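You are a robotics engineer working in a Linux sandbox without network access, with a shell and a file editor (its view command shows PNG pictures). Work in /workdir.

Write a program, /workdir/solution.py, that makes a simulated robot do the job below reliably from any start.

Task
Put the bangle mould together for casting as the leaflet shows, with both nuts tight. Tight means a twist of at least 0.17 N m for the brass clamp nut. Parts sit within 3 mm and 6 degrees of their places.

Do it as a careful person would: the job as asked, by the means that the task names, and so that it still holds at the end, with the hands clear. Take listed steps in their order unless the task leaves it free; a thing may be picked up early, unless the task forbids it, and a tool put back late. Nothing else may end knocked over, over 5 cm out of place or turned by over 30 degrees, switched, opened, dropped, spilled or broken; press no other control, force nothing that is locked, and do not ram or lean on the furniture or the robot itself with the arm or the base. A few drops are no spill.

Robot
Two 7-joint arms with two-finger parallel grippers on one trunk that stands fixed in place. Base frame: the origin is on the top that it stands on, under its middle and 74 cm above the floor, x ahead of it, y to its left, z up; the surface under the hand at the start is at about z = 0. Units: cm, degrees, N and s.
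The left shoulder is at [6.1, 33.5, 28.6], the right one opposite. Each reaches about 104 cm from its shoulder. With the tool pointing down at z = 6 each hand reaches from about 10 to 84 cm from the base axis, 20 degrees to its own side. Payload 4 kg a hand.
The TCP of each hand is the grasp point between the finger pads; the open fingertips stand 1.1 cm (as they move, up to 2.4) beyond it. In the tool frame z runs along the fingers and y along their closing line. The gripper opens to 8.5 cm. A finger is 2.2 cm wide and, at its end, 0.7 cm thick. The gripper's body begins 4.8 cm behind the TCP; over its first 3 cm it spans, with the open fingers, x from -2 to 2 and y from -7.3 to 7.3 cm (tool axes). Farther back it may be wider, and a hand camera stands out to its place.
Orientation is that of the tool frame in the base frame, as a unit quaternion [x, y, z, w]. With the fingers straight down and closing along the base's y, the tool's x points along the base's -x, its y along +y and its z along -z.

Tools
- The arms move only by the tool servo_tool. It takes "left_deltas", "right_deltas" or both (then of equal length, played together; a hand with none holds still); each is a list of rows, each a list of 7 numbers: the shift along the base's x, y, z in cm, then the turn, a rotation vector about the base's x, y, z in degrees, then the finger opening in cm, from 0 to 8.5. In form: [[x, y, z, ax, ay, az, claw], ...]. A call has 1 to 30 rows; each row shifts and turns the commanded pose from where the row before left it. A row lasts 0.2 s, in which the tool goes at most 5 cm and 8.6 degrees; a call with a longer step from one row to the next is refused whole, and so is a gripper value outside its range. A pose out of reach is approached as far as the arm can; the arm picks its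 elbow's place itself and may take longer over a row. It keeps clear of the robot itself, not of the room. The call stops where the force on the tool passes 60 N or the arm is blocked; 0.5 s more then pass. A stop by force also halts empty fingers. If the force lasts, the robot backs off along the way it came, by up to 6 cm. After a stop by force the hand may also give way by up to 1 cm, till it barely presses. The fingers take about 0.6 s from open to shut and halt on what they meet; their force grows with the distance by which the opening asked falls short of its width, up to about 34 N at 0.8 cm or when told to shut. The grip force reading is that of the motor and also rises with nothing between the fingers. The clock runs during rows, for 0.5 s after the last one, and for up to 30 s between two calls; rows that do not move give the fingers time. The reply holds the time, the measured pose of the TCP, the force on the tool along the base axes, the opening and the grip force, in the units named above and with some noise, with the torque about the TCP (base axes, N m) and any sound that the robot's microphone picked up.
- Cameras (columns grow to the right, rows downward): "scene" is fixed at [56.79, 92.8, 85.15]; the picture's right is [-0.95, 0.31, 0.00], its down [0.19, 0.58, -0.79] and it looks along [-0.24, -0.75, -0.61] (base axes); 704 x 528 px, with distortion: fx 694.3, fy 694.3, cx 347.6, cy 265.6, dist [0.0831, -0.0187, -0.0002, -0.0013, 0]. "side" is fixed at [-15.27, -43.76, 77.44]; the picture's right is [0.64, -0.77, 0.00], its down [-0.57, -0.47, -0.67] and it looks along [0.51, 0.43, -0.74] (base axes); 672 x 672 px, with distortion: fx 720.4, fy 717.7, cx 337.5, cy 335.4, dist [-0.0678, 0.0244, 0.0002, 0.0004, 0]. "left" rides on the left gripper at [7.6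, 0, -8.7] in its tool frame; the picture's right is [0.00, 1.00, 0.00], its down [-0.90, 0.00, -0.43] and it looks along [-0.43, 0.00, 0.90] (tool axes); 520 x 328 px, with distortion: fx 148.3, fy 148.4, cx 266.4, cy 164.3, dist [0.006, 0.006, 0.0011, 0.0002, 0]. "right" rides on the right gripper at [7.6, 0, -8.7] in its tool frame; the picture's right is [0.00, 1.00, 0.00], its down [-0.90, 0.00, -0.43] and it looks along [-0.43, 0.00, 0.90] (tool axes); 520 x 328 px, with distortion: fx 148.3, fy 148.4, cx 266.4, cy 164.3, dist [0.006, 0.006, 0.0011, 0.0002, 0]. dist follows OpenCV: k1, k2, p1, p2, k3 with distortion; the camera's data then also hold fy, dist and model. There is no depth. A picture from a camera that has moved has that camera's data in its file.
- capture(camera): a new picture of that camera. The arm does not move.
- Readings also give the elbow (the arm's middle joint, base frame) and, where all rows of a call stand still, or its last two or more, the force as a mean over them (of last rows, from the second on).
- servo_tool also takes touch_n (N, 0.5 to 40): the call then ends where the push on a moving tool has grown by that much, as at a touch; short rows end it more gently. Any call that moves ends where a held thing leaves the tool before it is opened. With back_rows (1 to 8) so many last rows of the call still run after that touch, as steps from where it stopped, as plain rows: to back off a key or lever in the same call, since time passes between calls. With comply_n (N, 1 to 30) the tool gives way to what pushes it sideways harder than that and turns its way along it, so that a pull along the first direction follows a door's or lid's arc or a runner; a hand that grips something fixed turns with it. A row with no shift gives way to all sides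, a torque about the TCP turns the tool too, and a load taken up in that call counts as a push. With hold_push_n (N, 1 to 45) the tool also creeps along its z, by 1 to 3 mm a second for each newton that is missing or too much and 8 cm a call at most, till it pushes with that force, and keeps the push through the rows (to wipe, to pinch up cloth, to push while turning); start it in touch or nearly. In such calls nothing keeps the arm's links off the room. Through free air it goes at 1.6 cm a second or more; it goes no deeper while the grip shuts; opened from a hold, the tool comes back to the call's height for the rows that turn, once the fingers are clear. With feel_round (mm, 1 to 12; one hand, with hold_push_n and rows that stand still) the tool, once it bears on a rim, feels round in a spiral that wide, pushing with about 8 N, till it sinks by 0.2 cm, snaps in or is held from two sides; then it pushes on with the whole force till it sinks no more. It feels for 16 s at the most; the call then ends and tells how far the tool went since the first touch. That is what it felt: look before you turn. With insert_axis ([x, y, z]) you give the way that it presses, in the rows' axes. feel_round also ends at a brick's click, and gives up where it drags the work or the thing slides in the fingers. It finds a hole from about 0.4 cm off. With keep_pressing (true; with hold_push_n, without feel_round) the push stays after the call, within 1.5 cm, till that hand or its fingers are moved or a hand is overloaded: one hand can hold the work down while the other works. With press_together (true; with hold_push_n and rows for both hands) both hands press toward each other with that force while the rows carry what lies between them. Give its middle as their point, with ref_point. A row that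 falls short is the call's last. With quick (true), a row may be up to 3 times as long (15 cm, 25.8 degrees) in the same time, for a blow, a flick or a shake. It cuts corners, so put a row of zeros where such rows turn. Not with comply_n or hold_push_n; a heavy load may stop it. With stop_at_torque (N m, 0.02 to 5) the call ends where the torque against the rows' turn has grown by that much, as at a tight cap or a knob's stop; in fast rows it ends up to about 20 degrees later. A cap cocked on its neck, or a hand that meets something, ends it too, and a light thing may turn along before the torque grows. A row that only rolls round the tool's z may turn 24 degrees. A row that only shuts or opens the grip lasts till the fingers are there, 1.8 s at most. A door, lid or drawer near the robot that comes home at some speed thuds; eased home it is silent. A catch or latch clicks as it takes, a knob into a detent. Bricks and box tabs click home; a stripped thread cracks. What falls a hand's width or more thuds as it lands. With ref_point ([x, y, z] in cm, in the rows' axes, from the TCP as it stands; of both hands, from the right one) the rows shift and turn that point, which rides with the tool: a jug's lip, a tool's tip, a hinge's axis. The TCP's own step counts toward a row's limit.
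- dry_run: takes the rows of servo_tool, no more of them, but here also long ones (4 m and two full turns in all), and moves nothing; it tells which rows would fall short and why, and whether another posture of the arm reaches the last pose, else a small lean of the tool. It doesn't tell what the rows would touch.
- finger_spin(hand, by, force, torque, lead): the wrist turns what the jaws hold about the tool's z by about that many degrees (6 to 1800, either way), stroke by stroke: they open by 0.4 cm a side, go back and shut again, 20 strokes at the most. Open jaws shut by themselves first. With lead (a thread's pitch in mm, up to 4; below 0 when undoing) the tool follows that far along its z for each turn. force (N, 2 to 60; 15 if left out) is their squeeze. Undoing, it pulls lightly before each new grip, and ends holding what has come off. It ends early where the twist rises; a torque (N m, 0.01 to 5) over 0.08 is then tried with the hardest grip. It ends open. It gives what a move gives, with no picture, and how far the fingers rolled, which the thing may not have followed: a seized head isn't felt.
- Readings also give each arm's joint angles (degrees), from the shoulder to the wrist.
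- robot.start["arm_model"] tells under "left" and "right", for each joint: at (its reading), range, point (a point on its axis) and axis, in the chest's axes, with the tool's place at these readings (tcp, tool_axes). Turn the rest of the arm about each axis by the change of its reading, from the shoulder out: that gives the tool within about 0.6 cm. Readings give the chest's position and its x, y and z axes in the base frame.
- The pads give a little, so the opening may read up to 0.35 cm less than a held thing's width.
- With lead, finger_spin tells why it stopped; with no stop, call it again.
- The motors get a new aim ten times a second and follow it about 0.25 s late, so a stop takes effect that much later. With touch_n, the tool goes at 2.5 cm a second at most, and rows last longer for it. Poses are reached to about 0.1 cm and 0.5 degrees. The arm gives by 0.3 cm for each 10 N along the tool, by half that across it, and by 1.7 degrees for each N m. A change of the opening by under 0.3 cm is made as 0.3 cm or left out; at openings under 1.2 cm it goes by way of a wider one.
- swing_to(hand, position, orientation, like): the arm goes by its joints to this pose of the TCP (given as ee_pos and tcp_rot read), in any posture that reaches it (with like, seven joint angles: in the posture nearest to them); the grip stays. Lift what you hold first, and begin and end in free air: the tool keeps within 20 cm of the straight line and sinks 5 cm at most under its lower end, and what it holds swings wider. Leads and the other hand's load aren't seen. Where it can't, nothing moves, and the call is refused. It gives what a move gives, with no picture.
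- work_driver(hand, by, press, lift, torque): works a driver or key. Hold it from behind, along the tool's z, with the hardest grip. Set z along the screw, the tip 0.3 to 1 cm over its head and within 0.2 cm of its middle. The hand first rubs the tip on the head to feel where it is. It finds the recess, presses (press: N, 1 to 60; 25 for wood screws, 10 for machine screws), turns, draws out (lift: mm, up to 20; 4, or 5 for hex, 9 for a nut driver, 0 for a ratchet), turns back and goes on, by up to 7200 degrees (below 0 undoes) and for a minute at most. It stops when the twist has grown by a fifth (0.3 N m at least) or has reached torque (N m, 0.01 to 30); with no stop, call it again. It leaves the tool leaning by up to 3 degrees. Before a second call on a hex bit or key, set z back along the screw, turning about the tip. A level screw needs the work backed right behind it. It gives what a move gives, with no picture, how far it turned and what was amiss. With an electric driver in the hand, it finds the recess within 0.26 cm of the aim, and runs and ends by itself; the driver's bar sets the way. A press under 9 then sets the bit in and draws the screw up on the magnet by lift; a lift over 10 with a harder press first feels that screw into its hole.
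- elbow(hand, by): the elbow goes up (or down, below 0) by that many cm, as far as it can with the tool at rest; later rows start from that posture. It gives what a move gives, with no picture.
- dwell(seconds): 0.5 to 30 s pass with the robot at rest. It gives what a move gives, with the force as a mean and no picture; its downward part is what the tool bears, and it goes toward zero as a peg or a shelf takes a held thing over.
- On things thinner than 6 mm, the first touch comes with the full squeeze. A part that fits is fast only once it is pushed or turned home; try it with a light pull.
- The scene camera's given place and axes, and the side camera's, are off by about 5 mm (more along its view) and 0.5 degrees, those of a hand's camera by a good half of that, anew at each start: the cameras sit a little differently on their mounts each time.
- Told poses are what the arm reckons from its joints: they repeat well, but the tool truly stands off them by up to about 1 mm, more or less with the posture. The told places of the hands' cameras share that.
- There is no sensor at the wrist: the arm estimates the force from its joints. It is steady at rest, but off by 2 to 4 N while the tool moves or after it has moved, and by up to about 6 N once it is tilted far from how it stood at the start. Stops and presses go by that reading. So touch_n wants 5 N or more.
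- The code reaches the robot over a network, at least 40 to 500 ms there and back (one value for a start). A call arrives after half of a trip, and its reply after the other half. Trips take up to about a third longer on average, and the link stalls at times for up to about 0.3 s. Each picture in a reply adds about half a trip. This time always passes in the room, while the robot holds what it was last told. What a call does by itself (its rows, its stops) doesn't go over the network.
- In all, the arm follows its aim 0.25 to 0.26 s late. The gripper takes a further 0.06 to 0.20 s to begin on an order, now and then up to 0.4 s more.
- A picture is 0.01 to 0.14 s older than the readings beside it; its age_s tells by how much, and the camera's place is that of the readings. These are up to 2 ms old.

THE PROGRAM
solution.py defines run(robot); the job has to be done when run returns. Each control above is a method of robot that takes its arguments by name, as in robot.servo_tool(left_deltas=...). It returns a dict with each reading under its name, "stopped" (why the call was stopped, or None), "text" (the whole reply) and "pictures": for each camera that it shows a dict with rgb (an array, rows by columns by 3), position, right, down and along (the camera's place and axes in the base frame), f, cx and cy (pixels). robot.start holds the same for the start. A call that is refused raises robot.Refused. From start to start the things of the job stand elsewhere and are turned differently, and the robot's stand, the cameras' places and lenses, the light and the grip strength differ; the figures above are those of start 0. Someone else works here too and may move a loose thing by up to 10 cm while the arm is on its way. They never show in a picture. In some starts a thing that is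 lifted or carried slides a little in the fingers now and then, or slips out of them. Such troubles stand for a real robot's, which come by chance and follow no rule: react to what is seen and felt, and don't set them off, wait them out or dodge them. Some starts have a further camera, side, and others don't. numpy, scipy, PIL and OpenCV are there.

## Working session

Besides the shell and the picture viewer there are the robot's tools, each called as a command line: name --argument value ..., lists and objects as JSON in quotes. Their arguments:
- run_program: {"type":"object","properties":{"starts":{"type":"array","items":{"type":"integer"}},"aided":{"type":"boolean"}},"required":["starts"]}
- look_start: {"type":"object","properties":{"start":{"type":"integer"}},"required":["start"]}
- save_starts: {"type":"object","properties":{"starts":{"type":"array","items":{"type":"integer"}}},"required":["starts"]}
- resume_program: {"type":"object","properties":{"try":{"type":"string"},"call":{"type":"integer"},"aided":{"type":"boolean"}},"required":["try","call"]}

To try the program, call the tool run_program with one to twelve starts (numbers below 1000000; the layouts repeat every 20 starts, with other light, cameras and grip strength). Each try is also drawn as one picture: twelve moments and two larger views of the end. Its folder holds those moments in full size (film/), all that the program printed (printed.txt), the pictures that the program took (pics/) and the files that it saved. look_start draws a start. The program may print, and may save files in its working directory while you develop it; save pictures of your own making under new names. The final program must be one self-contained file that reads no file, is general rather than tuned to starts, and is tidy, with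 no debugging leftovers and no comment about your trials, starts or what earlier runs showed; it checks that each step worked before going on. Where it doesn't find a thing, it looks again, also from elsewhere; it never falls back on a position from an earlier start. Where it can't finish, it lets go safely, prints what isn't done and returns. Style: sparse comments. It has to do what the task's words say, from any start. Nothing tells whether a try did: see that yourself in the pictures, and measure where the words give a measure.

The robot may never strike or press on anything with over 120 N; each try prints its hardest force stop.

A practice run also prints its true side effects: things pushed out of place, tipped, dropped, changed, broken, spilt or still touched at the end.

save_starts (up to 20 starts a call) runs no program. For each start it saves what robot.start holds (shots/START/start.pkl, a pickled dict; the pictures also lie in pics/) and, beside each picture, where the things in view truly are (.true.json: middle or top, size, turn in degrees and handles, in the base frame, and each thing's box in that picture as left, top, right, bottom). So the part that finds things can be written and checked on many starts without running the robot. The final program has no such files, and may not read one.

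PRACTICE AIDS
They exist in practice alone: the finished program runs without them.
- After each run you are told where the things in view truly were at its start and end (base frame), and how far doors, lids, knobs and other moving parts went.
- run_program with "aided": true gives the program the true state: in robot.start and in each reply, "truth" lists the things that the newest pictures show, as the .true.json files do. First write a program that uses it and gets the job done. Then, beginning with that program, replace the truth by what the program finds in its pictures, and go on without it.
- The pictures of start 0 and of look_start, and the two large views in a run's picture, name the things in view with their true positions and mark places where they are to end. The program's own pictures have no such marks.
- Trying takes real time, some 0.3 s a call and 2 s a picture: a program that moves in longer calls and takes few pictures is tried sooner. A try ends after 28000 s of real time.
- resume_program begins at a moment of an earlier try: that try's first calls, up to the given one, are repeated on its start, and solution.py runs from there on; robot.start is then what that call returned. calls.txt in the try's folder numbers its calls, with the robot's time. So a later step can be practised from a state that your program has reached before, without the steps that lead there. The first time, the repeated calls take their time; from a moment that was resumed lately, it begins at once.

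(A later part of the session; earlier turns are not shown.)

```bash
cd /workdir; cat src/f_job.py
```

```text
# ---------------------------------------------------------------- the job

STEPS = [CORE, SHELL, SHELL, PLATE, NUT, NUT, VENT, CONE]
WORK_AREA = np.array([[9.0, -55.0], [54.0, 55.0]])
FELT, SURFACES = 0.5, (0.3, 1.3, 3.2)
PITCH, NUT_START, SPIN_OPENING = 0.1, 0.63, 3.8
TIGHT, FIRM = 0.18, 0.3
SHELL_DROP, SHELL_HOVER, RUN_UP = 1.3, 2.1, 1.5


class Seat:
    """Where a part belongs on another. Its foot engages at the height entry, and is let go short of its place."""

    def __init__(self, on, at, turned, entry, short=0.0):
        self.on, self.at, self.turned, self.entry, self.short = on, np.array(at, float), turned, entry, short

    @property
    def p(self):
        return self.on.at(self.at)

    @property
    def yaw(self):
        return self.on.yaw + self.turned

    def holds(self, part):
        """Whether the part sits here; a nut may still stand high on its stud, a shell be askew on it."""
        anchor = np.array([STUD * (part.kind is SHELL), 0, 0])
        off = part.at(anchor) - self.p - turn([0, 0, self.yaw]) @ anchor
        return (np.hypot(*off[:2]) < 0.35 and -0.4 < off[2] < (0.85 if part.kind is NUT else 0.3)
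                and part.R[2, 2] > (0.997 if part.kind.big else 0.98)
                and (part.kind.round or abs(wrap(part.yaw - self.yaw)) < 15))


class Job(Bench):

    def __init__(self, robot):
        super().__init__(robot)
        self.asides, self.reviewed, self.nudges = itertools.cycle((0, 30, -75, 90)), False, 0

    def fitted(self, kind):
        return [part for part in self.parts if part.kind is kind and part.fitted]

    def loose(self, kind):
        return [part for part in self.parts if part.kind is kind and not part.fitted]

    def seats(self, kind):
        """The free places for a part of this kind."""
        on = (self.fitted(PLATE) or self.fitted(BASE))[0]
        if kind is CORE:
            return [Seat(on, BASE_TOP * UP, 0, 2.25)]
        if kind is SHELL:
            turns = [first.yaw - on.yaw + 180 for first in self.fitted(SHELL)] or [0, 180]
            return [Seat(on, STUD * (np.round(heading(by)) - heading(by)) + BASE_TOP * UP, by, STUD_TOP, SHELL_DROP)
                    for by in turns]
        if kind is PLATE:
            return [Seat(on, (BASE_TOP + 2) * UP, by, 6.5) for by in (0, 180)]
        if kind is NUT:
            seats = [Seat(on, (x, 0, 0.8), 0, STUD_TOP, NUT_START) for x in (STUD, -STUD)]
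            return [seat for seat in seats if all(np.linalg.norm(seat.p - nut.p) > 3 for nut in self.fitted(NUT))]
        return [Seat(on, (VENT_PORT if kind is VENT else CONE_PORT) - 0.73 * UP, 0, PLATE_TOP)]

    # looking

    def look(self, arm):
        view = View(arm, self.robot.capture(camera=arm.side)['pictures'][arm.side])
        if arm.load:
            self.check_load(arm, view)
            view = view.without([arm.load.part])
        return view

    def check_load(self, arm, view):
        """Follow a held part that has slid or swung in the fingers."""
        load, kind, pinch = arm.load, arm.load.kind, arm.load.grasp.pinch
        if not arm.holds(load.grasp.width):
            raise Trouble(f'the {kind.name} slipped out')
        p, R = load.seen or (load.p, load.R)
        fits, sideways = [], 0.03 if load.seen and load.sure else 0.3
        for slid, swung, hinge in ((0, 0, 0), (0, 0, 5), (0.6, 0, 0), (0.6, 0, 5), (0, 10, 5), (0, -10, 5)):
            body = Body(kind.shape, arm.p + arm.R @ p, arm.R @ R, (sideways, 0.1, 0.5, 0.5, hinge, 0.5), frame(arm.pose[3], 0))
            body.pivot = pinch
            body.p, body.R = body.moved(np.array([0, 0, slid, 0, swung, 0]))
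            fit([body], [view], (5, 4, 3, 2, 2))
            fits.append((body.match - (0.04 if kind.big else 0.35) * bool(hinge) - 0.05 * bool(slid or swung), body))
            if hinge and body.match > 0.7:
                break
        body = max(fits, key=lambda option: option[0])[1]
        shift = ((body.at(pinch) - arm.p) @ arm.R - p - R @ pinch) * [1, 0, 1]
        swing = Rot.from_matrix(arm.R.T @ body.R @ R.T).as_rotvec(degrees=True) * [0, 1, 0]
        changed = np.linalg.norm(shift) > 0.15 or abs(swing[1]) > (1.2 if kind.big else 2.5)
        note('   in hand', shift, swing[1].round(1), f'{body.match:.2f}', 'CHANGED' * bool(changed and load.seen), np.round([f[1].match for f in fits], 2))
        if body.match > 0.5 and (changed or not load.seen):
            def moved(p, R):
                return p + R @ pinch + shift - turn(swing) @ R @ pinch, turn(swing) @ R
            if load.seen or not load.sure:
                load.p, load.R = moved(load.p, load.R)
            p, R = moved(p, R)
        load.seen = p, R
        load.follow(arm.p, arm.R)

    def inspect(self, arm, pose, joints):
        """Look at what lies under the pose from both sides, and then from just above it."""
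        near = [part.heights.max() for part in self.parts
                if np.linalg.norm(part.middle - pose[:3]) < 25 and not (arm.load and part is arm.load.part)]
        hover = raised(pose, max(5, max(near, default=0) + 1.5 - self.lowest(arm, pose[None, :3], frame(*pose[3:])[None])))
        poses = np.array([hover + np.r_[9 * heading(pose[3] + way), 0, 0] for way in (40, -40, 90, -90, 0, 135, -135)])
        angles = arm.reach(poses, joints)
        cost = strain(angles) + np.arange(7) + 50 * (self.clearance(arm, angles, 8.5, arm.load and arm.load.part) < 1)
        ways = [way for way in cost.argsort()[:2] if cost[way] < 50]
        self.travel(arm, *((poses[ways[0]], angles[ways[0]]) if ways else (hover, arm.reach(hover, joints)[0])))
        views = [self.look(arm)]
        for stop in [*poses[ways[1:]], hover]:
            arm.go(stop, 2.5)
            views.append(self.look(arm))
        return views

    def survey(self):
        """Pictures of the whole work area, with the cameras turned another way than the last time."""
        views, aside = [], next(self.asides)
        for arm in self.arms:
            arm.claw = 8.5
            for x, y, z in ((26, 4, 22), (26, 19, 22), (28, 34, 25)):
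                pose = np.array([x, y * arm.sign, z, 180 + aside * arm.sign, 0], float)
                self.travel(arm, pose, arm.postures(pose[None])[0])
                views.append(self.look(arm))
        return views

    def calibrate(self, arm, views):
        """Measure how the camera sits on the hand, from four sides of a flat part."""
        views = [view for view in views if view.arm is arm]
        parts = locate(SHELL, views, WORK_AREA, SURFACES[:1], 2) + locate(PLATE, views, WORK_AREA, SURFACES[:1])
        parts, bases = [part for part in parts if part.level], locate(BASE, views, WORK_AREA, [0])
        if not parts:
            return
        part = min(parts, key=lambda part: np.linalg.norm(part.middle - [30, 18 * arm.sign, 0]))
        out, close = part.middle - arm.shoulder, []
        spot = arm.shoulder + heading(bearing(out)) * max(25.5, np.hypot(*out[:2])) + 9 * UP
        for way in (45, 135, 225, 315):
            pose = np.r_[spot, bearing(out) + way, 0]
            self.travel(arm, pose, arm.postures(pose[None])[0])
            close.append(self.look(arm))
        part.freedom = np.array([1, 1, 0, 0, 0, 5.0])
        fit([part], close, (12, 10, 8, 6, 4, 3), calibrate=True)
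        part.freedom[2] = 0.5
        fit([part, *bases], views + close, (4, 3, 2, 2), calibrate=True)
        note('   height', part.p, part.match, [base.match for base in bases], arm.mount)
        on_table = part.p[2] < FELT / 2 and any(base.match > 0.7 for base in bases)
        part.p[2], part.freedom[2] = 0 if on_table else FELT, 0
        fit([part], close, (4, 3, 2, 2), calibrate=True)
        note('calib', arm.side, arm.mount, part.p, part.yaw, part.match)
        arm.calibrated = part.match > 0.7
        arm.mount = arm.mount * arm.calibrated

    def track(self, views):
        """Bring the pose of the mould, and of the shells while they show, up to date."""
        mould = [part for part in self.parts if part.fitted]
        guide = (self.fitted(PLATE) or self.fitted(BASE))[0]
        poses = [(part.p, part.R) for part in mould]
        p, R = guide.p, guide.R

        def carry(to):
            change = to.R @ R.T
            for part, (old_p, old_R) in zip(mould, poses):
                part.p, part.R = to.p + change @ (old_p - p), change @ old_R

        def guesses():
            yield Part(guide.kind, p, R)
            for guess in level_guesses(guide.kind, views, around(p, 16), [p[2]], 4):
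                yield Part(guide.kind, guess.p, guess.R @ turn([0, 0, 180 * (guess.R[:, 0] @ R[:, 0] < 0)]))

        matches = []
        for guess in guesses():
            carry(guess)
            bare = [view.without([part for part in mould if part.p[2] > p[2]]) for view in views]
            fit([guess], bare, (5, 4, 3, 2, 2))
            note('   track', guide.kind.name, guess.p - p, f'{guess.yaw - bearing(R[:, 0]):.2f} m{guess.match:.2f} s{guess.seen:.2f}')
            matches.append(guess.match)
            if guess.match > 0.55:
                carry(guess)
                break
        else:
            carry(Part(guide.kind, p, R))
            if matches[0] < max(0.35, max(matches) - 0.05):
                raise Trouble('the mould is not to be seen')
        for shell in self.fitted(SHELL) if guide.kind is BASE else ():
            trial = Body(SHELL.shape, shell.p, shell.R, (0.1, 0.1, 0, 0, 0, 5))
            trial.pivot = np.array([STUD, 0, 0])
            fit([trial], views, (8, 6, 4, 3, 2, 2))
            note('   shell', (trial.p - guide.p) @ guide.R, f'{wrap(2 * (trial.yaw - guide.yaw)) / 2:.2f} m{trial.match:.2f}')
            if trial.match > 0.55:
                shell.p, shell.R = trial.p, trial.R

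    def take_stock(self, views):
        """Find the mould and all parts that are still loose."""
        if self.fitted(BASE):
            self.track(views)
        parts = [part for part in self.parts if part.fitted] or locate(BASE, views, WORK_AREA, [0], least=POSSIBLE)
        for kind in dict.fromkeys(STEPS) if parts else ():
            missing = STEPS.count(kind) - len(self.fitted(kind))
            if missing:
                bare = [view.without(self.fitted(kind)) for view in views]
                parts += locate(kind, bare, WORK_AREA, SURFACES, missing, least=LIKELY if kind.big else POSSIBLE)
        self.parts = parts

    def spot(self, part, views):
        """Find the part again, close up; the record of it is replaced or struck out."""
        kind = part.kind
        others = [other for other in self.parts if other.kind is kind and other is not part]
        hints = [Part(kind, part.p + high * UP, part.R) for high in (0, 1.2)]
        found = locate(kind, [view.without(others) for view in views], around(part.middle, 13),
                       {0.3, round(part.heights.min(), 1)}, hints=hints)
        self.parts.remove(part)
        if not found:
            raise Trouble(f'the {kind.name} is not where it was')
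        resting = found[0].level or (not kind.big and abs(found[0].R[2, 2]) < 0.3)
        for above in found[0].heights.min() - np.array([0, FELT]):
            found[0].p[2] -= above * (resting and abs(above) < 0.22)
        found[0].shifted = part.shifted
        self.parts.insert(0, found[0])
        return found[0]

    def begin(self):
        """Measure the room, calibrate both cameras and find the base."""
        views = [View(arm, self.robot.start['pictures'][arm.side]) for arm in self.arms]
        for arm in self.arms:
            arm.go(raised(arm.aim, max(1, 31 - arm.p[2])))
        foot = find_leaflet(views)
        if foot is None:
            foot = find_leaflet([self.look(arm) for arm in self.arms])
        self.leaflet = self.leaflet if foot is None else foot
        for arm in self.arms + self.arms:
            if abs(arm.joints - self.rest(arm)[1]).max() > 30:
                with contextlib.suppress(Trouble):
                    arm.swing(*self.rest(arm))
        for _ in range(4):
            with contextlib.suppress(Trouble):
                note('SURVEY')
                views = self.survey()
                self.sides = [max(side, table_edge(views, sign)) for side, sign in zip(self.sides, (1, -1))]
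                note('room', self.leaflet.ravel(), self.sides)
                for arm in self.arms:
                    if not arm.calibrated:
                        self.calibrate(arm, views)
                if all(arm.calibrated for arm in self.arms):
                    self.take_stock(views)
            if self.parts:
                return
        raise Trouble('the mould and its parts were not found')

    # handling

    def pick(self, arm, part, grasp, grip):
        """Take the part and lift it; tells whether the fingers got well down round it."""
        kind = part.kind
        arm.claw = grasp.opening
        arm.go(np.r_[grip[:2], arm.aim[2], grip[3:]], 2.0)
        arm.play(arm.still(2))
        left = arm.lower(raised(grip, 1.0), 0.5)
        left = left + 1.0 if left else arm.lower(grip if part.upright else raised(grip, -0.15), 0.25)
        if left > part.handle(grasp)[1] + (-0.5 if part.upright else 0.05):
            self.blocked.append((grip, 4))
            raise Trouble(f'something is in the way of the {kind.name}')
        if left:
            arm.go(raised(arm.aim, 0.1))
        arm.grip(grasp.width - 1.0)
        if not arm.holds(grasp.width):
            arm.grip(grasp.opening)
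            raise Trouble(f'the fingers missed the {kind.name}')
        arm.load = Load(part, grasp, arm.p, arm.R)
        arm.load.home = arm.aim, arm.joints
        if part.level and kind.big and part.p[2] < 0.7:
            self.vacated.append(arm.load.origin)
        if arm.load.sure:
            self.look(arm)
        arm.go(raised(arm.aim, 2.5), 1.0)
        self.look(arm)
        return part.upright or part.shifted or left < 0.5

    def let_go(self, arm, press_to=None):
        """Open and rise clear; if a pose is given, first press the part down with the fingertips as far as that."""
        grasp, arm.load = arm.load.grasp, None
        arm.grip(grasp.width + 0.8)
        if press_to is not None:
            arm.go(raised(arm.aim, grasp.depth + 0.7), 1.0)
            arm.grip(grasp.width - 0.9)
            arm.lower(press_to, 0.2)
            note('   pressed', 0, arm.p[2] - press_to[2])
        arm.go(raised(arm.aim, 4.5), 1.0)
        arm.claw = 8.5

    def set_down(self, arm, pose):
        arm.lower(raised(pose, -0.3), 0.3)
        arm.load.follow(arm.p, arm.R)
        self.let_go(arm)

    def shift(self, arm):
        """Put the load down so that it is better to take; failing that where it came from, or straight down."""
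        load, options = arm.load, [(100.0, *arm.load.home)]
        for yaws in EVERY_WAY.reshape(8, -1):
            cost, pose, joints = self.landing(arm, load, None, yaws)
            if np.isfinite(cost):
                load.follow(pose[:3], frame(*pose[3:]))
                options.append((cost + min(50, self.plan(load.part, self.seats(load.kind)[-1])[0]), pose, joints))
< truncated lines 305-343 >
...2.0), 1.0)

    def insert(self, arm, seat, yaw):
        """Lower the load into its seat, trying round about wherever it lands short; tells whether it went in."""
        load, kind = arm.load, arm.load.kind
        if not kind.big:
            self.gauge(arm, seat, yaw)
        arm.go(load.over(seat.p * [1, 1, 0] + (seat.entry + 0.8) * UP, yaw)[0], 1.0)
        short, beyond = (SHELL_HOVER, 0.0) if kind is SHELL else (seat.short, 0.7)
        centre, shift, twist, tries, ledge = np.zeros(3), np.zeros(3), 0.0, 0, seat.entry
        for count in range(24):
            if kind.big and count % 6 < 2:
                self.look(arm)
            goal = load.over(seat.p + shift + (short - beyond) * UP, yaw + twist)[0]
            arm.go(np.r_[goal[:2], arm.aim[2], goal[3:]], 1.0)
            high = arm.lower(goal, 0.2) - beyond
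            note('   lowered', count, round(high, 2), shift, twist)
            if high < 0.2:
                if kind is SHELL:
                    self.rock(arm, seat, seat.p + shift, yaw)
                return high > (-0.5 if kind.big else -0.3)
            if not arm.holds(load.grasp.width):
                raise Trouble(f'the {kind.name} slipped out')
            foot, tries = seat.p[2] + short + high, tries + 1
            if foot < ledge - 0.22:
                centre, ledge, tries = shift, foot, 1
            threaded = ledge < seat.entry - 0.5
            shift = centre + (0.08 if threaded else 0.075 * np.sqrt(tries)) * heading(137.5 * tries)
            twist = 0.5 * (tries // 2 % 4) * (-1) ** tries * (threaded and kind is PLATE)
            arm.go(np.r_[arm.aim[:2], arm.p[2] + 0.3, arm.aim[3:]], 1.0)
        return False

    def rock(self, arm, seat, place, yaw):
        """Take a shell on down its stud. The second dips one horn to turn the first out of the other's way."""
        load, stud, square = arm.load, place + (STUD + 0.03) * heading(seat.yaw), -wrap(2 * seat.turned) / 2
        ways = [(SHELL_HOVER, 2.5, 0), (1.95, 2.5, 3), (1.95, -1.5, 3), (1.5, -2.5, 1.5)]
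        ways += [(SHELL_DROP, square + twist, 0) for twist in (2.2, -1.4, 0.7, 0)]
        for high, twist, dip in ways if self.fitted(SHELL) else ways[-1:]:
            attitude = yaw + twist, load.lean - dip * np.sign(load.R[1, 0])
            arm.go(np.r_[stud + (high + 0.4) * UP - frame(*attitude) @ (load.p + load.R @ [STUD, 0, 0.4]), attitude], 0.2)

    def place(self, arm, seat):
        """Carry the load to the seat and leave it there; gives the tool's pose and joint angles at the seat."""
        load = arm.load
        for _ in range(4):
            cost, pose, joints = self.landing(arm, load, seat)
            if not np.isfinite(cost):
                break
            expected = seat.p
            try:
                self.track(self.inspect(arm, pose, joints))
            except Refusal:
                continue
            seat = min(self.seats(load.kind), key=lambda new: np.linalg.norm(new.p - seat.p) + abs(wrap(new.yaw - seat.yaw)))
            yaw = pose[3] if load.kind.round else load.yaw_for(seat.yaw)
            note('PLACE', load.kind.name, pose, joints)
            if np.linalg.norm(seat.p - expected) < 1 and abs(load.lean - pose[4]) < 5 and self.insert(arm, seat, yaw):
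                self.let_go(arm, raised(arm.aim, -0.6) if load.kind is SHELL else None)
                load.part.p, load.part.R = seat.p + NUT_START * (load.kind is NUT) * UP, turn([0, 0, seat.yaw])
                return pose, joints
        raise Trouble(f'the {load.kind.name} does not go into its place')

    def settled(self, part):
        """Count the part as fitted if it sits in one of its places."""
        for seat in self.seats(part.kind):
            if seat.holds(part):
                part.fitted, part.R = True, turn([0, 0, part.yaw])
                part.p[2] = part.p[2] if part.kind is NUT else seat.p[2]
        return part.fitted

    def outlook(self, seat):
        """How awkward it will be to stand up what lies on its side, with the plate in this seat."""
        future, cost = copy.copy(self), 0.0
        plate = Part(PLATE, seat.p, turn([0, 0, seat.yaw]))
        plate.fitted = True
        future.parts = [plate, *self.fitted(CORE), *(Part(NUT, plate.at((x, 0, 0.8)), plate.R) for x in (STUD, -STUD))]
        for part in self.loose(VENT) + self.loose(CONE):
            if not part.upright:
                grasp = part.kind.grasps[0]
                grip = part.grips(grasp, np.array([bearing(part.R[:, 2])]), -45)[0]
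                load = Load(part, grasp, grip[:3], frame(*grip[3:]))
                cost += min(30, *(future.landing(arm, load, future.seats(part.kind)[0])[0] for arm in self.arms))
        return cost

    def next_move(self, kind):
        """The next part, its seat (none if it has to be shifted first), the hand, grasp, pose and joint angles."""
        parts, seats, centre = self.loose(kind), self.seats(kind), self.fitted(BASE)[0].p
        parts = [part for part in parts if np.linalg.norm(part.middle - centre) < 9] or parts
        plans = {(part, seat): self.plan(part, seat) for part in parts for seat in seats}

        def total(move):
            later = [plan[0] for other, plan in plans.items() if not set(other) & set(move)]
            return plans[move][0] + 0.9 * min(later + [50]) + (self.outlook(move[1]) if kind is PLATE else 0)

        move = min(plans, key=total)
        direct, part = np.isfinite(plans[move][0]), move[0]
        if direct and (kind.round or part.shifted or part.R[2, 2] > 0.998):
            return *move, *plans[move][1:]
        beside = [other for other in self.parts if not other.fitted and other not in parts
                  and np.linalg.norm(other.middle - part.middle) < 7]
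        shifts = {other: self.plan(other, None) for other in ([part] if direct else parts + beside)}
        other = min(shifts, key=lambda other: shifts[other][0] + (other in beside) * (3 + 20 * other.shifted))
        if np.isfinite(shifts[other][0]):
            return other, None, *shifts[other][1:]
        if direct:
            return *move, *plans[move][1:]
        raise Trouble(f'no hand can take the {kind.name} where it is')

    def attempt(self, kind):
        """One go at bringing a part of this kind into its place."""
        if len(self.loose(kind) + self.fitted(kind)) < STEPS.count(kind):
            self.take_stock(self.survey())
        if any(self.settled(part) for part in self.loose(kind)):
            return
        if not self.loose(kind):
            raise Trouble(f'the {kind.name} is not to be found')
        expected, seat, arm, grasp, grip, joints = self.next_move(kind)
        note('PICK', expected.kind.name, arm.side, grip, joints, 'RELAY' * (not seat), f'CORNER{grasp.turned:.0f}' * bool(grasp.turned))
        part = self.spot(expected, self.inspect(arm, grip, joints))
        if part.kind is kind and self.settled(part):
            return
        axis = 2 if part.kind.round else 0
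        if np.linalg.norm(part.middle - expected.middle) > 1 or part.R[:, axis] @ expected.R[:, axis] < 0.97:
            raise Trouble(f'the {kind.name} keeps moving')
        askew = bearing(part.R[:, axis]) - bearing(expected.R[:, axis]) if abs(part.R[2, axis]) < 0.9 else 0
        grip = part.grips(grasp, np.array([grip[3] + askew]), grip[4])[0]
        if not self.pick(arm, part, grasp, grip) or not seat:
            self.shift(arm)
            raise Trouble(f'the {kind.name} lies awkwardly')
        last, self.reviewed = self.place(arm, seat), False
        try:
            part.fitted = True
            views = self.inspect(arm, *last)
            self.track(views)
        except Trouble:
            self.parts.remove(part)
            raise
        part.fitted = False
        if not self.settled(self.spot(part, views)):
            raise Trouble(f'the {kind.name} did not stay in its place')

    def twist(self, shell):
        return wrap(2 * (shell.yaw - self.fitted(BASE)[0].yaw)) / 2

    def crooked(self):
        """Whether a shell stands askew on its stud while it can still be turned."""
        limit = min(2 + self.nudges / 2, 5)
        return not self.fitted(PLATE) and any(abs(self.twist(shell)) > limit for shell in self.fitted(SHELL))

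    def square(self):
        """Push the side of the shell that stands most askew back into line, with the shut fingers."""
        shell, base = max(self.fitted(SHELL), key=lambda shell: abs(self.twist(shell))), self.fitted(BASE)[0]
        along, centre, poses = shell.yaw - self.twist(shell), base.p, []
        way, self.nudges = along + 90 * np.sign(self.twist(shell)), self.nudges + 1
        for ahead, lean in itertools.product((1, -1), range(-30, 31, 10)):
            attitude, overhang = (way + 90 - 90 * ahead, lean), 0.7 * np.tan(np.radians(max(0, -ahead * lean)))
            corner = centre + heading(along) - (SHELL_SIDE[1][1] + RUN_UP + overhang) * heading(way) + 2.5 * UP
            poses.append(np.r_[corner - frame(*attitude) @ [-1.1 * ahead, 0, tip_reach(0)], attitude])
        arm, pose, joints = self.handiest(np.array(poses), 0, abs(np.array(poses)[:, 4]) / 8)
        note('SQUARE', arm.side, pose, np.array([self.twist(shell) for shell in self.fitted(SHELL)]))
        self.track(self.inspect(arm, pose, joints))
        if np.linalg.norm(base.p - centre) < 0.5:
            pose = pose + np.r_[base.p - centre, 0, 0]
            arm.grip(0)
            arm.go(np.r_[pose[:2], arm.aim[2:]], 2.0)
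            if not arm.lower(pose, 0.5):
                arm.go(pose + np.r_[(RUN_UP + 0.08 + abs(pose[4]) / 200) * heading(way), 0, 0], 0.15)
            arm.go(raised(pose, 5), 1.0)
            arm.claw = 8.5
            self.track(self.inspect(arm, pose, joints))
        if self.crooked():
            raise Trouble('the shells stand askew')

    def tighten(self):
        """Spin a nut down its stud till it takes the twist asked for, give it some more, and see that it is down."""
        nut, best = next(nut for nut in self.fitted(NUT) if not nut.tight), (np.inf,)
        grasp = NUT.grasps[0]
        for arm, ahead in itertools.product(self.arms, (-80, -95, -65)):
            stroke = nut.grips(grasp, bearing(nut.p - arm.shoulder) + ahead - np.array([0, 80, 160]), 0)
            joints = arm.postures(stroke)[::6]
            cost = strain(joints).sum() + 20 * max(0, 0.5 - self.clearance(arm, joints, SPIN_OPENING, nut).min())
            best = min(best, (cost, arm, stroke[0], joints[0]), key=lambda option: option[0])
        if len(best) == 1:
            raise Trouble('no hand can turn the nut')
        _, arm, pose, joints = best
        note('SPIN', arm.side, pose, joints)
        high = self.nut_height(nut, self.inspect(arm, pose, joints))
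        seated = PLATE_TOP + grasp.at[2] - 0.95 + tip_reach(grasp.width)
        arm.claw = SPIN_OPENING
        arm.go(np.r_[nut.p[:2], arm.aim[2:]], 2.0)
        arm.play(arm.still(2))
        if arm.lower(np.r_[arm.aim[:2], seated + max(0.0, high), arm.aim[3:]], 0.4):
            raise Trouble('the fingers do not get round the nut')
        for _ in range(4):
            stopped, rolled = arm.spin(1800, TIGHT, PITCH)
            high -= PITCH * rolled / 360
            arm.go(np.r_[arm.aim[:2], seated + max(0.0, high), arm.aim[3:]])
            if stopped:
                break
        if 'twist' in stopped:
            arm.spin(45, FIRM, PITCH)
        arm.go(raised(arm.aim, 4.5), 1.0)
        arm.unwind(pose[3], joints)
        arm.claw = 8.5
        nut.tight = self.nut_height(nut, self.inspect(arm, pose, joints)) < 0.25 and 'twist' in stopped
        if not nut.tight:
            raise Trouble('a nut does not come tight')

    def nut_height(self, nut, views):
        """How far the nut stands above the plate."""
        self.track(views)
        fits = [Body(NUT.shape, np.r_[nut.p[:2], PLATE_TOP + high], np.eye(3), (0.5, 0.5, 0.7, 0, 0, 0))
                for high in (0, NUT_START)]
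        fit(fits, views, (4, 3, 2, 2))
        seen = max(fits, key=lambda body: body.match)
        note('   nut', seen.p - nut.p, seen.p[2], f'{seen.match:.2f}')
        if seen.match < LIKELY or np.linalg.norm((seen.p - nut.p)[:2]) > 0.5:
            self.parts.remove(nut)
            raise Trouble('a nut is not to be seen on its stud')
        nut.p = seen.p
        return nut.p[2] - PLATE_TOP

    def review(self):
        """Look the finished mould over; what has left its port has to be fitted again."""
        plate = self.fitted(PLATE)[0]
        poses = np.array([[*plate.p[:2], 11, yaw, 0] for yaw in EVERY_WAY])
        arm, pose, joints = self.handiest(poses, 8.5, 3 * abs(np.sin(np.radians(EVERY_WAY - plate.yaw))))
        note('REVIEW', arm.side, pose)
        views = self.inspect(arm, pose, joints)
        self.track(views)
        self.reviewed = True
        for part in self.fitted(VENT) + self.fitted(CONE):
            part.fitted = False
            with contextlib.suppress(Trouble):
                self.settled(self.spot(part, views))

    def to_do(self):
        """The steps that are left, in the leaflet's order, each as words and as a function."""
        steps = []
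        for kind in dict.fromkeys(STEPS):
            missing = STEPS.count(kind) - len(self.fitted(kind))
            steps += [(f'fit a {kind.name}', functools.partial(self.attempt, kind))] * missing
            if kind is SHELL and self.crooked():
                steps.append(('square the shells', self.square))
            if kind is NUT:
                steps += [('tighten a nut', self.tighten)] * (2 - sum(nut.tight for nut in self.fitted(NUT)))
        return steps + [('look the mould over', self.review)] * (not self.reviewed)

    def assemble(self):
        self.begin()
        in_a_row, in_all = 0, 0
        while self.to_do():
            try:
                self.free_hands()
                self.to_do()[0][1]()
                in_a_row = 0
            except Trouble as trouble:
                note('TROUBLE', trouble)
                in_a_row, in_all = in_a_row + 1, in_all + 1
                if in_a_row > 14 or in_all > 40:
                    raise

    def withdraw(self):
        """Put down what is still held and take both hands clear."""
        for _ in range(3):
            with contextlib.suppress(Trouble):
                self.free_hands()
            for arm in self.arms:
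                with contextlib.suppress(Trouble):
                    if arm.p[2] < 14:
                        arm.go(raised(arm.aim, 15 - arm.p[2]), 1.5)
                    self.park(arm)


def run(robot):
    job = Job(robot)
    try:
        job.assemble()
        print('The mould is put together and both nuts are tight.')
    except Exception as trouble:
        note('GAVE UP', __import__('traceback').format_exc())
        print(f'Stopped, as {trouble}. Not done: {", ".join(words for words, _ in job.to_do())}.')
    job.withdraw()
```

```bash
cd /workdir; sed -n 298,348p src/f_job.py; cat w/off.py; cat w/restore.py; cat w/grab.py; cat w/dbg.py; ls w/st | tail -20
```

```text
        """Put the load down so that it is better to take; failing that where it came from, or straight down."""
        load, options = arm.load, [(100.0, *arm.load.home)]
        for yaws in EVERY_WAY.reshape(8, -1):
            cost, pose, joints = self.landing(arm, load, None, yaws)
            if np.isfinite(cost):
                load.follow(pose[:3], frame(*pose[3:]))
                options.append((cost + min(50, self.plan(load.part, self.seats(load.kind)[-1])[0]), pose, joints))
        load.part.shifted = True
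        for _, pose, joints in sorted(options, key=lambda option: option[0]):
            with contextlib.suppress(Refusal):
                self.travel(arm, raised(pose, 2.5), arm.reach(raised(pose, 2.5), joints)[0])
                return self.set_down(arm, pose)
        self.set_down(arm, raised(arm.aim, -self.lowest(arm, arm.p[None], arm.R[None])))

    def shed(self, arm):
        """Strike out a part that has left its place in the fingers; if it hangs on there, take it back."""
        load, arm.load = arm.load, None
        self.parts.remove(load.part)
        arm.go(raised(arm.aim, 4), 1.0)
        arm.grip(0)
        note('   shed', arm.opening, arm.squeeze)
        if arm.opening > 0.3:
            pose, joints = load.home
            self.travel(arm, raised(pose, 6), arm.reach(raised(pose, 6), joints)[0])
            arm.lower(pose, 0.3)
        arm.grip(load.grasp.opening + 1)

    def free_hands(self):
        """Put down whatever is still held, and strike out what has been lost."""
        for arm in self.arms:
            if arm.load and arm.holds(arm.load.grasp.width):
                self.shift(arm)
            elif arm.load:
                self.shed(arm)

    def gauge(self, arm, seat, yaw):
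        """Touch the plate beside the seat with the load's foot, to learn how far down that stands."""
        load, aside = arm.load, 1.7 * heading(bearing(seat.p - seat.on.p) + 90)
        poses = np.concatenate([load.over((seat.p + way) * [1, 1, 0] + PLATE_TOP * UP, yaw) for way in (aside, -aside)])
        pose = poses[self.clearance(arm, arm.reach(poses, arm.joints), arm.opening, load.part).argmax()]
        arm.go(raised(pose, 2.0), 1.0)
        left = arm.lower(raised(pose, -0.9), 0.2)
        note('   gauge', round(left - 0.9, 2))
        if 0 < left < 1.8:
            load.p = load.p - (left - 0.9) * UP @ arm.R
        arm.go(raised(pose, 2.0), 1.0)

    def insert(self, arm, seat, yaw):
        """Lower the load into its seat, trying round about wherever it lands short; tells whether it went in."""
        load, kind = arm.load, arm.load.kind
        if not kind.big:
import sys,glob,pickle,json,types,os,time
for _f in 'a_motion b_vision c_parts d_plan e_find f_job'.split(): exec(open(f'src/{_f}.py').read())
np.set_printoptions(suppress=True,precision=3,linewidth=170)
def load(run,mounts=None):
    d=glob.glob(f'runs/{run}*')[0] if '_' not in run else 'runs/'+run
    log=pickle.load(open(d+'/log.pkl','rb'))
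    rob=types.SimpleNamespace(start=log[0][2]);arms={}
    for h in('left','right'):
        a=arms[h]=Arm(rob,h)
        for l in open(d+('/debug.txt' if os.path.exists(d+'/debug.txt') else '/printed.txt')):
            if l.startswith('calib '+h): a.mount=np.array(l.split('[')[1].split(']')[0].split(),float);a.calibrated=True
    files=[f for f in sorted(glob.glob(d+'/pics/*.png'),key=lambda f:int(f.split('/')[-1].split('_')[0])) if '/000_' not in f];V={}
    files=files[-sum(len(o['pictures']) for _,_,o in log[1:]):]
    for i,(name,kw,o) in enumerate(log[1:],1):
        if 't' in o:
            for a in arms.values(): a.read(o)
        for cam,pic in o['pictures'].items():
            f=files.pop(0)
            if cam in arms:
                pic=dict(pic,rgb=cv2.imread(f)[...,::-1]);v=View(arms[cam],pic);v.name=f'{i}';v.call=i;v.truth=o.get('truth');v.pic=pic;V[i]=v
    return arms,V,log
def draw(v,bodies,sc=3,crop=None,hand=False,at=None):
    im=v.rgb[...,::-1].astype(np.uint8).copy()
    if hand: im[~v.clear]=im[~v.clear]//2+np.array([90,0,0],np.uint8)
    im=cv2.resize(im,None,fx=sc,fy=sc,interpolation=cv2.INTER_CUBIC);U=[]
    for b in bodies:
        P,T=b.shape.outline((v.camera()[0]-b.p)@b.R);uv=(v.project(b.at(P))+.5)*sc-.5;U.append(uv)
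        for u in uv: cv2.circle(im,tuple(np.round(u*16).astype(int).tolist()),14,(255,0,255) if len(U)%2 else (255,255,0),-1,cv2.LINE_AA,4)
    if crop:
        c=(np.vstack(U).min(0)+np.vstack(U).max(0))/2 if at is None else v.project(np.array(at,float))*sc;im=cv2.getRectSubPix(im,(crop,crop),(float(round(c[0])),float(round(c[1]))))
    cv2.putText(im,v.name,(3,14),0,.5,(0,0,255),1);return im
def rect(v,o,ex,ey,w,h,ppc=60,grid=1):
    a=np.arange(-w/2,w/2,1/ppc);b=np.arange(h/2,-h/2,-1/ppc);A,B=np.meshgrid(a,b)
    uv=v.project(np.array(o,float)+A[...,None]*np.array(ex)+B[...,None]*np.array(ey)).astype(np.float32)
    im=np.clip(cv2.remap(v.rgb,uv,None,cv2.INTER_CUBIC),0,255)[...,::-1].astype(np.uint8).copy()
    if grid:
        for i in np.arange(-20,20,grid):
            for j in np.arange(-20,20,grid):
                cv2.drawMarker(im,(int(round((i+w/2)*ppc)),int(round((h/2-j)*ppc))),(255,255,0) if i and j else (255,0,255),cv2.MARKER_CROSS,5,1)
    cv2.putText(im,v.name,(3,14),0,.5,(0,0,255),1);return im
def sidev(v,o,axis,w,h,ppc=80,grid=.5):
    axis=np.array(axis,float);ex=unit(np.cross(o-v.camera()[0],axis));return rect(v,o,ex,axis,w,h,ppc,grid)
def tile(ims,cols,out='w/a.png'):
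    H=max(i.shape[0] for i in ims);W=max(i.shape[1] for i in ims)
    ims=[cv2.copyMakeBorder(i,0,H-i.shape[0],0,W-i.shape[1],0) for i in ims]
    while len(ims)%cols: ims.append(ims[0]*0)
    cv2.imwrite(out,np.vstack([np.hstack(ims[i:i+cols]) for i in range(0,len(ims),cols)]))
def tune(make,x0,bodies,names,sc=5,crop=300):
    def cost(x):
        c=0;sh=make(x)
        for b,vs in bodies:
            for v in vs:
                P,T=sh.outline((v.camera()[0]-b.p)@b.R);t,n,f,s=v.edges(b.at(P),T@b.R.T,3,sh.channels)
                r=((v.project(b.at(P))-t)*n).sum(1);c+=np.mean(np.where(f,np.log1p((r/.6)**2),2.5)[s])
        return c
    x=np.array(x0,float)
    for it in range(4):
        for b,vs in bodies: b.shape=make(x);fit([b],vs,(4,3,2))
        for i in range(len(x)):
            d=np.array([-.1,-.05,-.02,0,.02,.05,.1])/(1+(it>=2));x[i]+=d[np.argmin([cost(x+np.eye(len(x))[i]*k) for k in d])]
    print(dict(zip(names.split(),x.round(3).tolist())),[(b.p,round(b.match,2)) for b,_ in bodies])
    return [draw(v,[b],sc,crop) for b,vs in bodies for v in vs]
K={'mould base plate':BASE,'mould core':CORE,'pink half shell':SHELL,'blue mould plate':PLATE,'brass clamp nut':NUT,'green vent tube':VENT,'orange pouring cone':CONE}
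def topart(t):
    k=K[t['name']];R=turn([0,0,t['yaw']]);c=np.array(t['centre'],float)
    if t['tilt']>20: R=turn([0,0,t['yaw']+90])@turn([0,t['tilt'],0])
    return Part(k,c-R@[2.9*(k is SHELL),0,t['size'][2]/2],R)
LAY=pickle.load(open('w/layouts.pkl','rb'))
def truth(n): return [topart(t) for t in LAY[n%20] if t['name'] in K]
def survey(n): return load(f'01{4 if n<30 else 5}_start{n}')
note=print
def crop(v,at,sc=3,w=520,h=440):
    im=cv2.getRectSubPix(cv2.resize(v.rgb[...,::-1].astype(np.uint8),None,fx=sc,fy=sc,interpolation=cv2.INTER_CUBIC),(w,h),tuple(float(x) for x in v.project(np.array(at,float))*sc));cv2.putText(im,v.name,(3,14),0,.5,(0,0,255),1);return im

WALL=[58,63,53,63,58,53,53,63,67,48,58,53,53,67,58,63,63,53,58,58]
def room(job,n):
    L=[t for t in LAY[n%20] if t['name']=='leaflet'][0];f=np.array(L['centre'])*[1,1,0]-9.65*heading(L['yaw']+90);d=21*heading(L['yaw']+180)
    job.leaflet=np.array([f-d,f+d]);job.sides=[min(65,120-WALL[n%20]),min(65,WALL[n%20]-1)]
def restore(job,s):
    KN={k.name:k for k in [BASE]+STEPS}
    for n,p,R,f,sh,t in s['parts']:
        q=Part(KN[n],p,R);q.fitted,q.shifted,q.tight=f,sh,t;job.parts.append(q)
    for a,d in zip(job.arms,s['arms']):
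        d=dict(d);L=d.pop('load');vars(a).update(d)
        if L: a.load=Load.__new__(Load);vars(a.load).update(L);a.load.part=job.parts[L['i']];a.load.kind=a.load.part.kind;a.load.grasp=a.load.kind.grasps[0]
    job.leaflet,job.sides,job.vacated=s['leaflet'],s['sides'],s['vacated'];return job
# grab.py RUN CALL : save the job's state after that call (replaying the run's own code); also writes w/res.py to resume from it
import sys,base64;exec(open('w/replay.py').read())
run,upto=sys.argv[1],int(sys.argv[2]);g,job=replay(run,upto)
if not hasattr(job,'leaflet'):
    o={};exec(open('w/off.py').read(),o);o['room'](job,int(run.split('start')[1]))
S=dict(start=dict(job.robot.start,pictures={}),leaflet=job.leaflet,sides=job.sides,vacated=job.vacated,
 parts=[(p.kind.name,p.p,p.R,p.fitted,p.shifted,p.tight) for p in job.parts],
 arms=[dict({k:v for k,v in vars(a).items() if k not in('robot','load')},load=a.load and dict({k:v for k,v in vars(a.load).items() if k not in('part','kind','grasp')},i=job.parts.index(a.load.part))) for a in job.arms])
os.makedirs('w/st',exist_ok=True);pickle.dump(S,open(f'w/st/{run}_{upto}.pkl','wb'))
open('w/res.py','w').write(f'''

import pickle, base64
_S = pickle.loads(base64.b64decode({base64.b64encode(pickle.dumps(S))!r}))
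'''+open('w/restore.py').read()+'''
_init = Job.__init__
def _new(self, robot):
    robot.start = {**_S['start'], **robot.start}; _init(self, robot); restore(self, _S)
Job.__init__ = _new
Job.begin = lambda self: None
''')


_log = open('debug.txt', 'w', buffering=1)
def note(*a):
    print(*a, file=_log)


class Spy:
    def __init__(self, robot):
        self._r = robot; self.start = robot.start; self.Refused = robot.Refused; self.log = [('start', {}, self.slim(robot.start))]
    def slim(self, o):
        o = dict(o); o['pictures'] = {k: {a: b for a, b in v.items() if a != 'rgb'} for k, v in o.get('pictures', {}).items()}; return o
    def __getattr__(self, name):
        def call(**kw):
            o = getattr(self._r, name)(**kw)
            self.log.append((name, kw, self.slim(o)))
            h = kw.get('hand') or ('left' if 'left_deltas' in kw else 'right')
            if 't' in o:
                extra = [l for l in o['text'].split('\n') if not l.startswith(('t:', 'left_', 'right_', 'chest', 'left joints', 'right joints'))]
                note(f"  #{len(self.log) - 1} {o['t']} {name} {h[0]}", {k: v for k, v in kw.items() if 'deltas' not in k and k not in ('hand', 'like', 'orientation')} or '', o[h + '_ee_pos'], 'F', o[h + '_contact_force'], 'T', o[h + '_wrist_torque'], 'w', o[h + '_gripper_width'], o[h + '_grip_force'], 'J', [round(j) for j in o[h + '_joint angles']], *extra)
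            else:
                note(f"  #{len(self.log) - 1} {name} {kw if name == 'capture' else o['text']}")
            return o
        return call
    def save(self):
        import pickle
        pickle.dump(self.log, open('log.pkl', 'wb'))


_run = run
def run(robot):
    np.set_printoptions(suppress=True, precision=2, linewidth=160)
    spy = Spy(robot)
    try:
        _run(spy)
    finally:
        spy.save()
019_start45_274.pkl
019_start51_315.pkl
019_start54_336.pkl
023_start52_372.pkl
026_start43_48.pkl
028_start58_126.pkl
029_start60_123.pkl
029_start60_137.pkl
029_start71_128.pkl
029_start71_140.pkl
```

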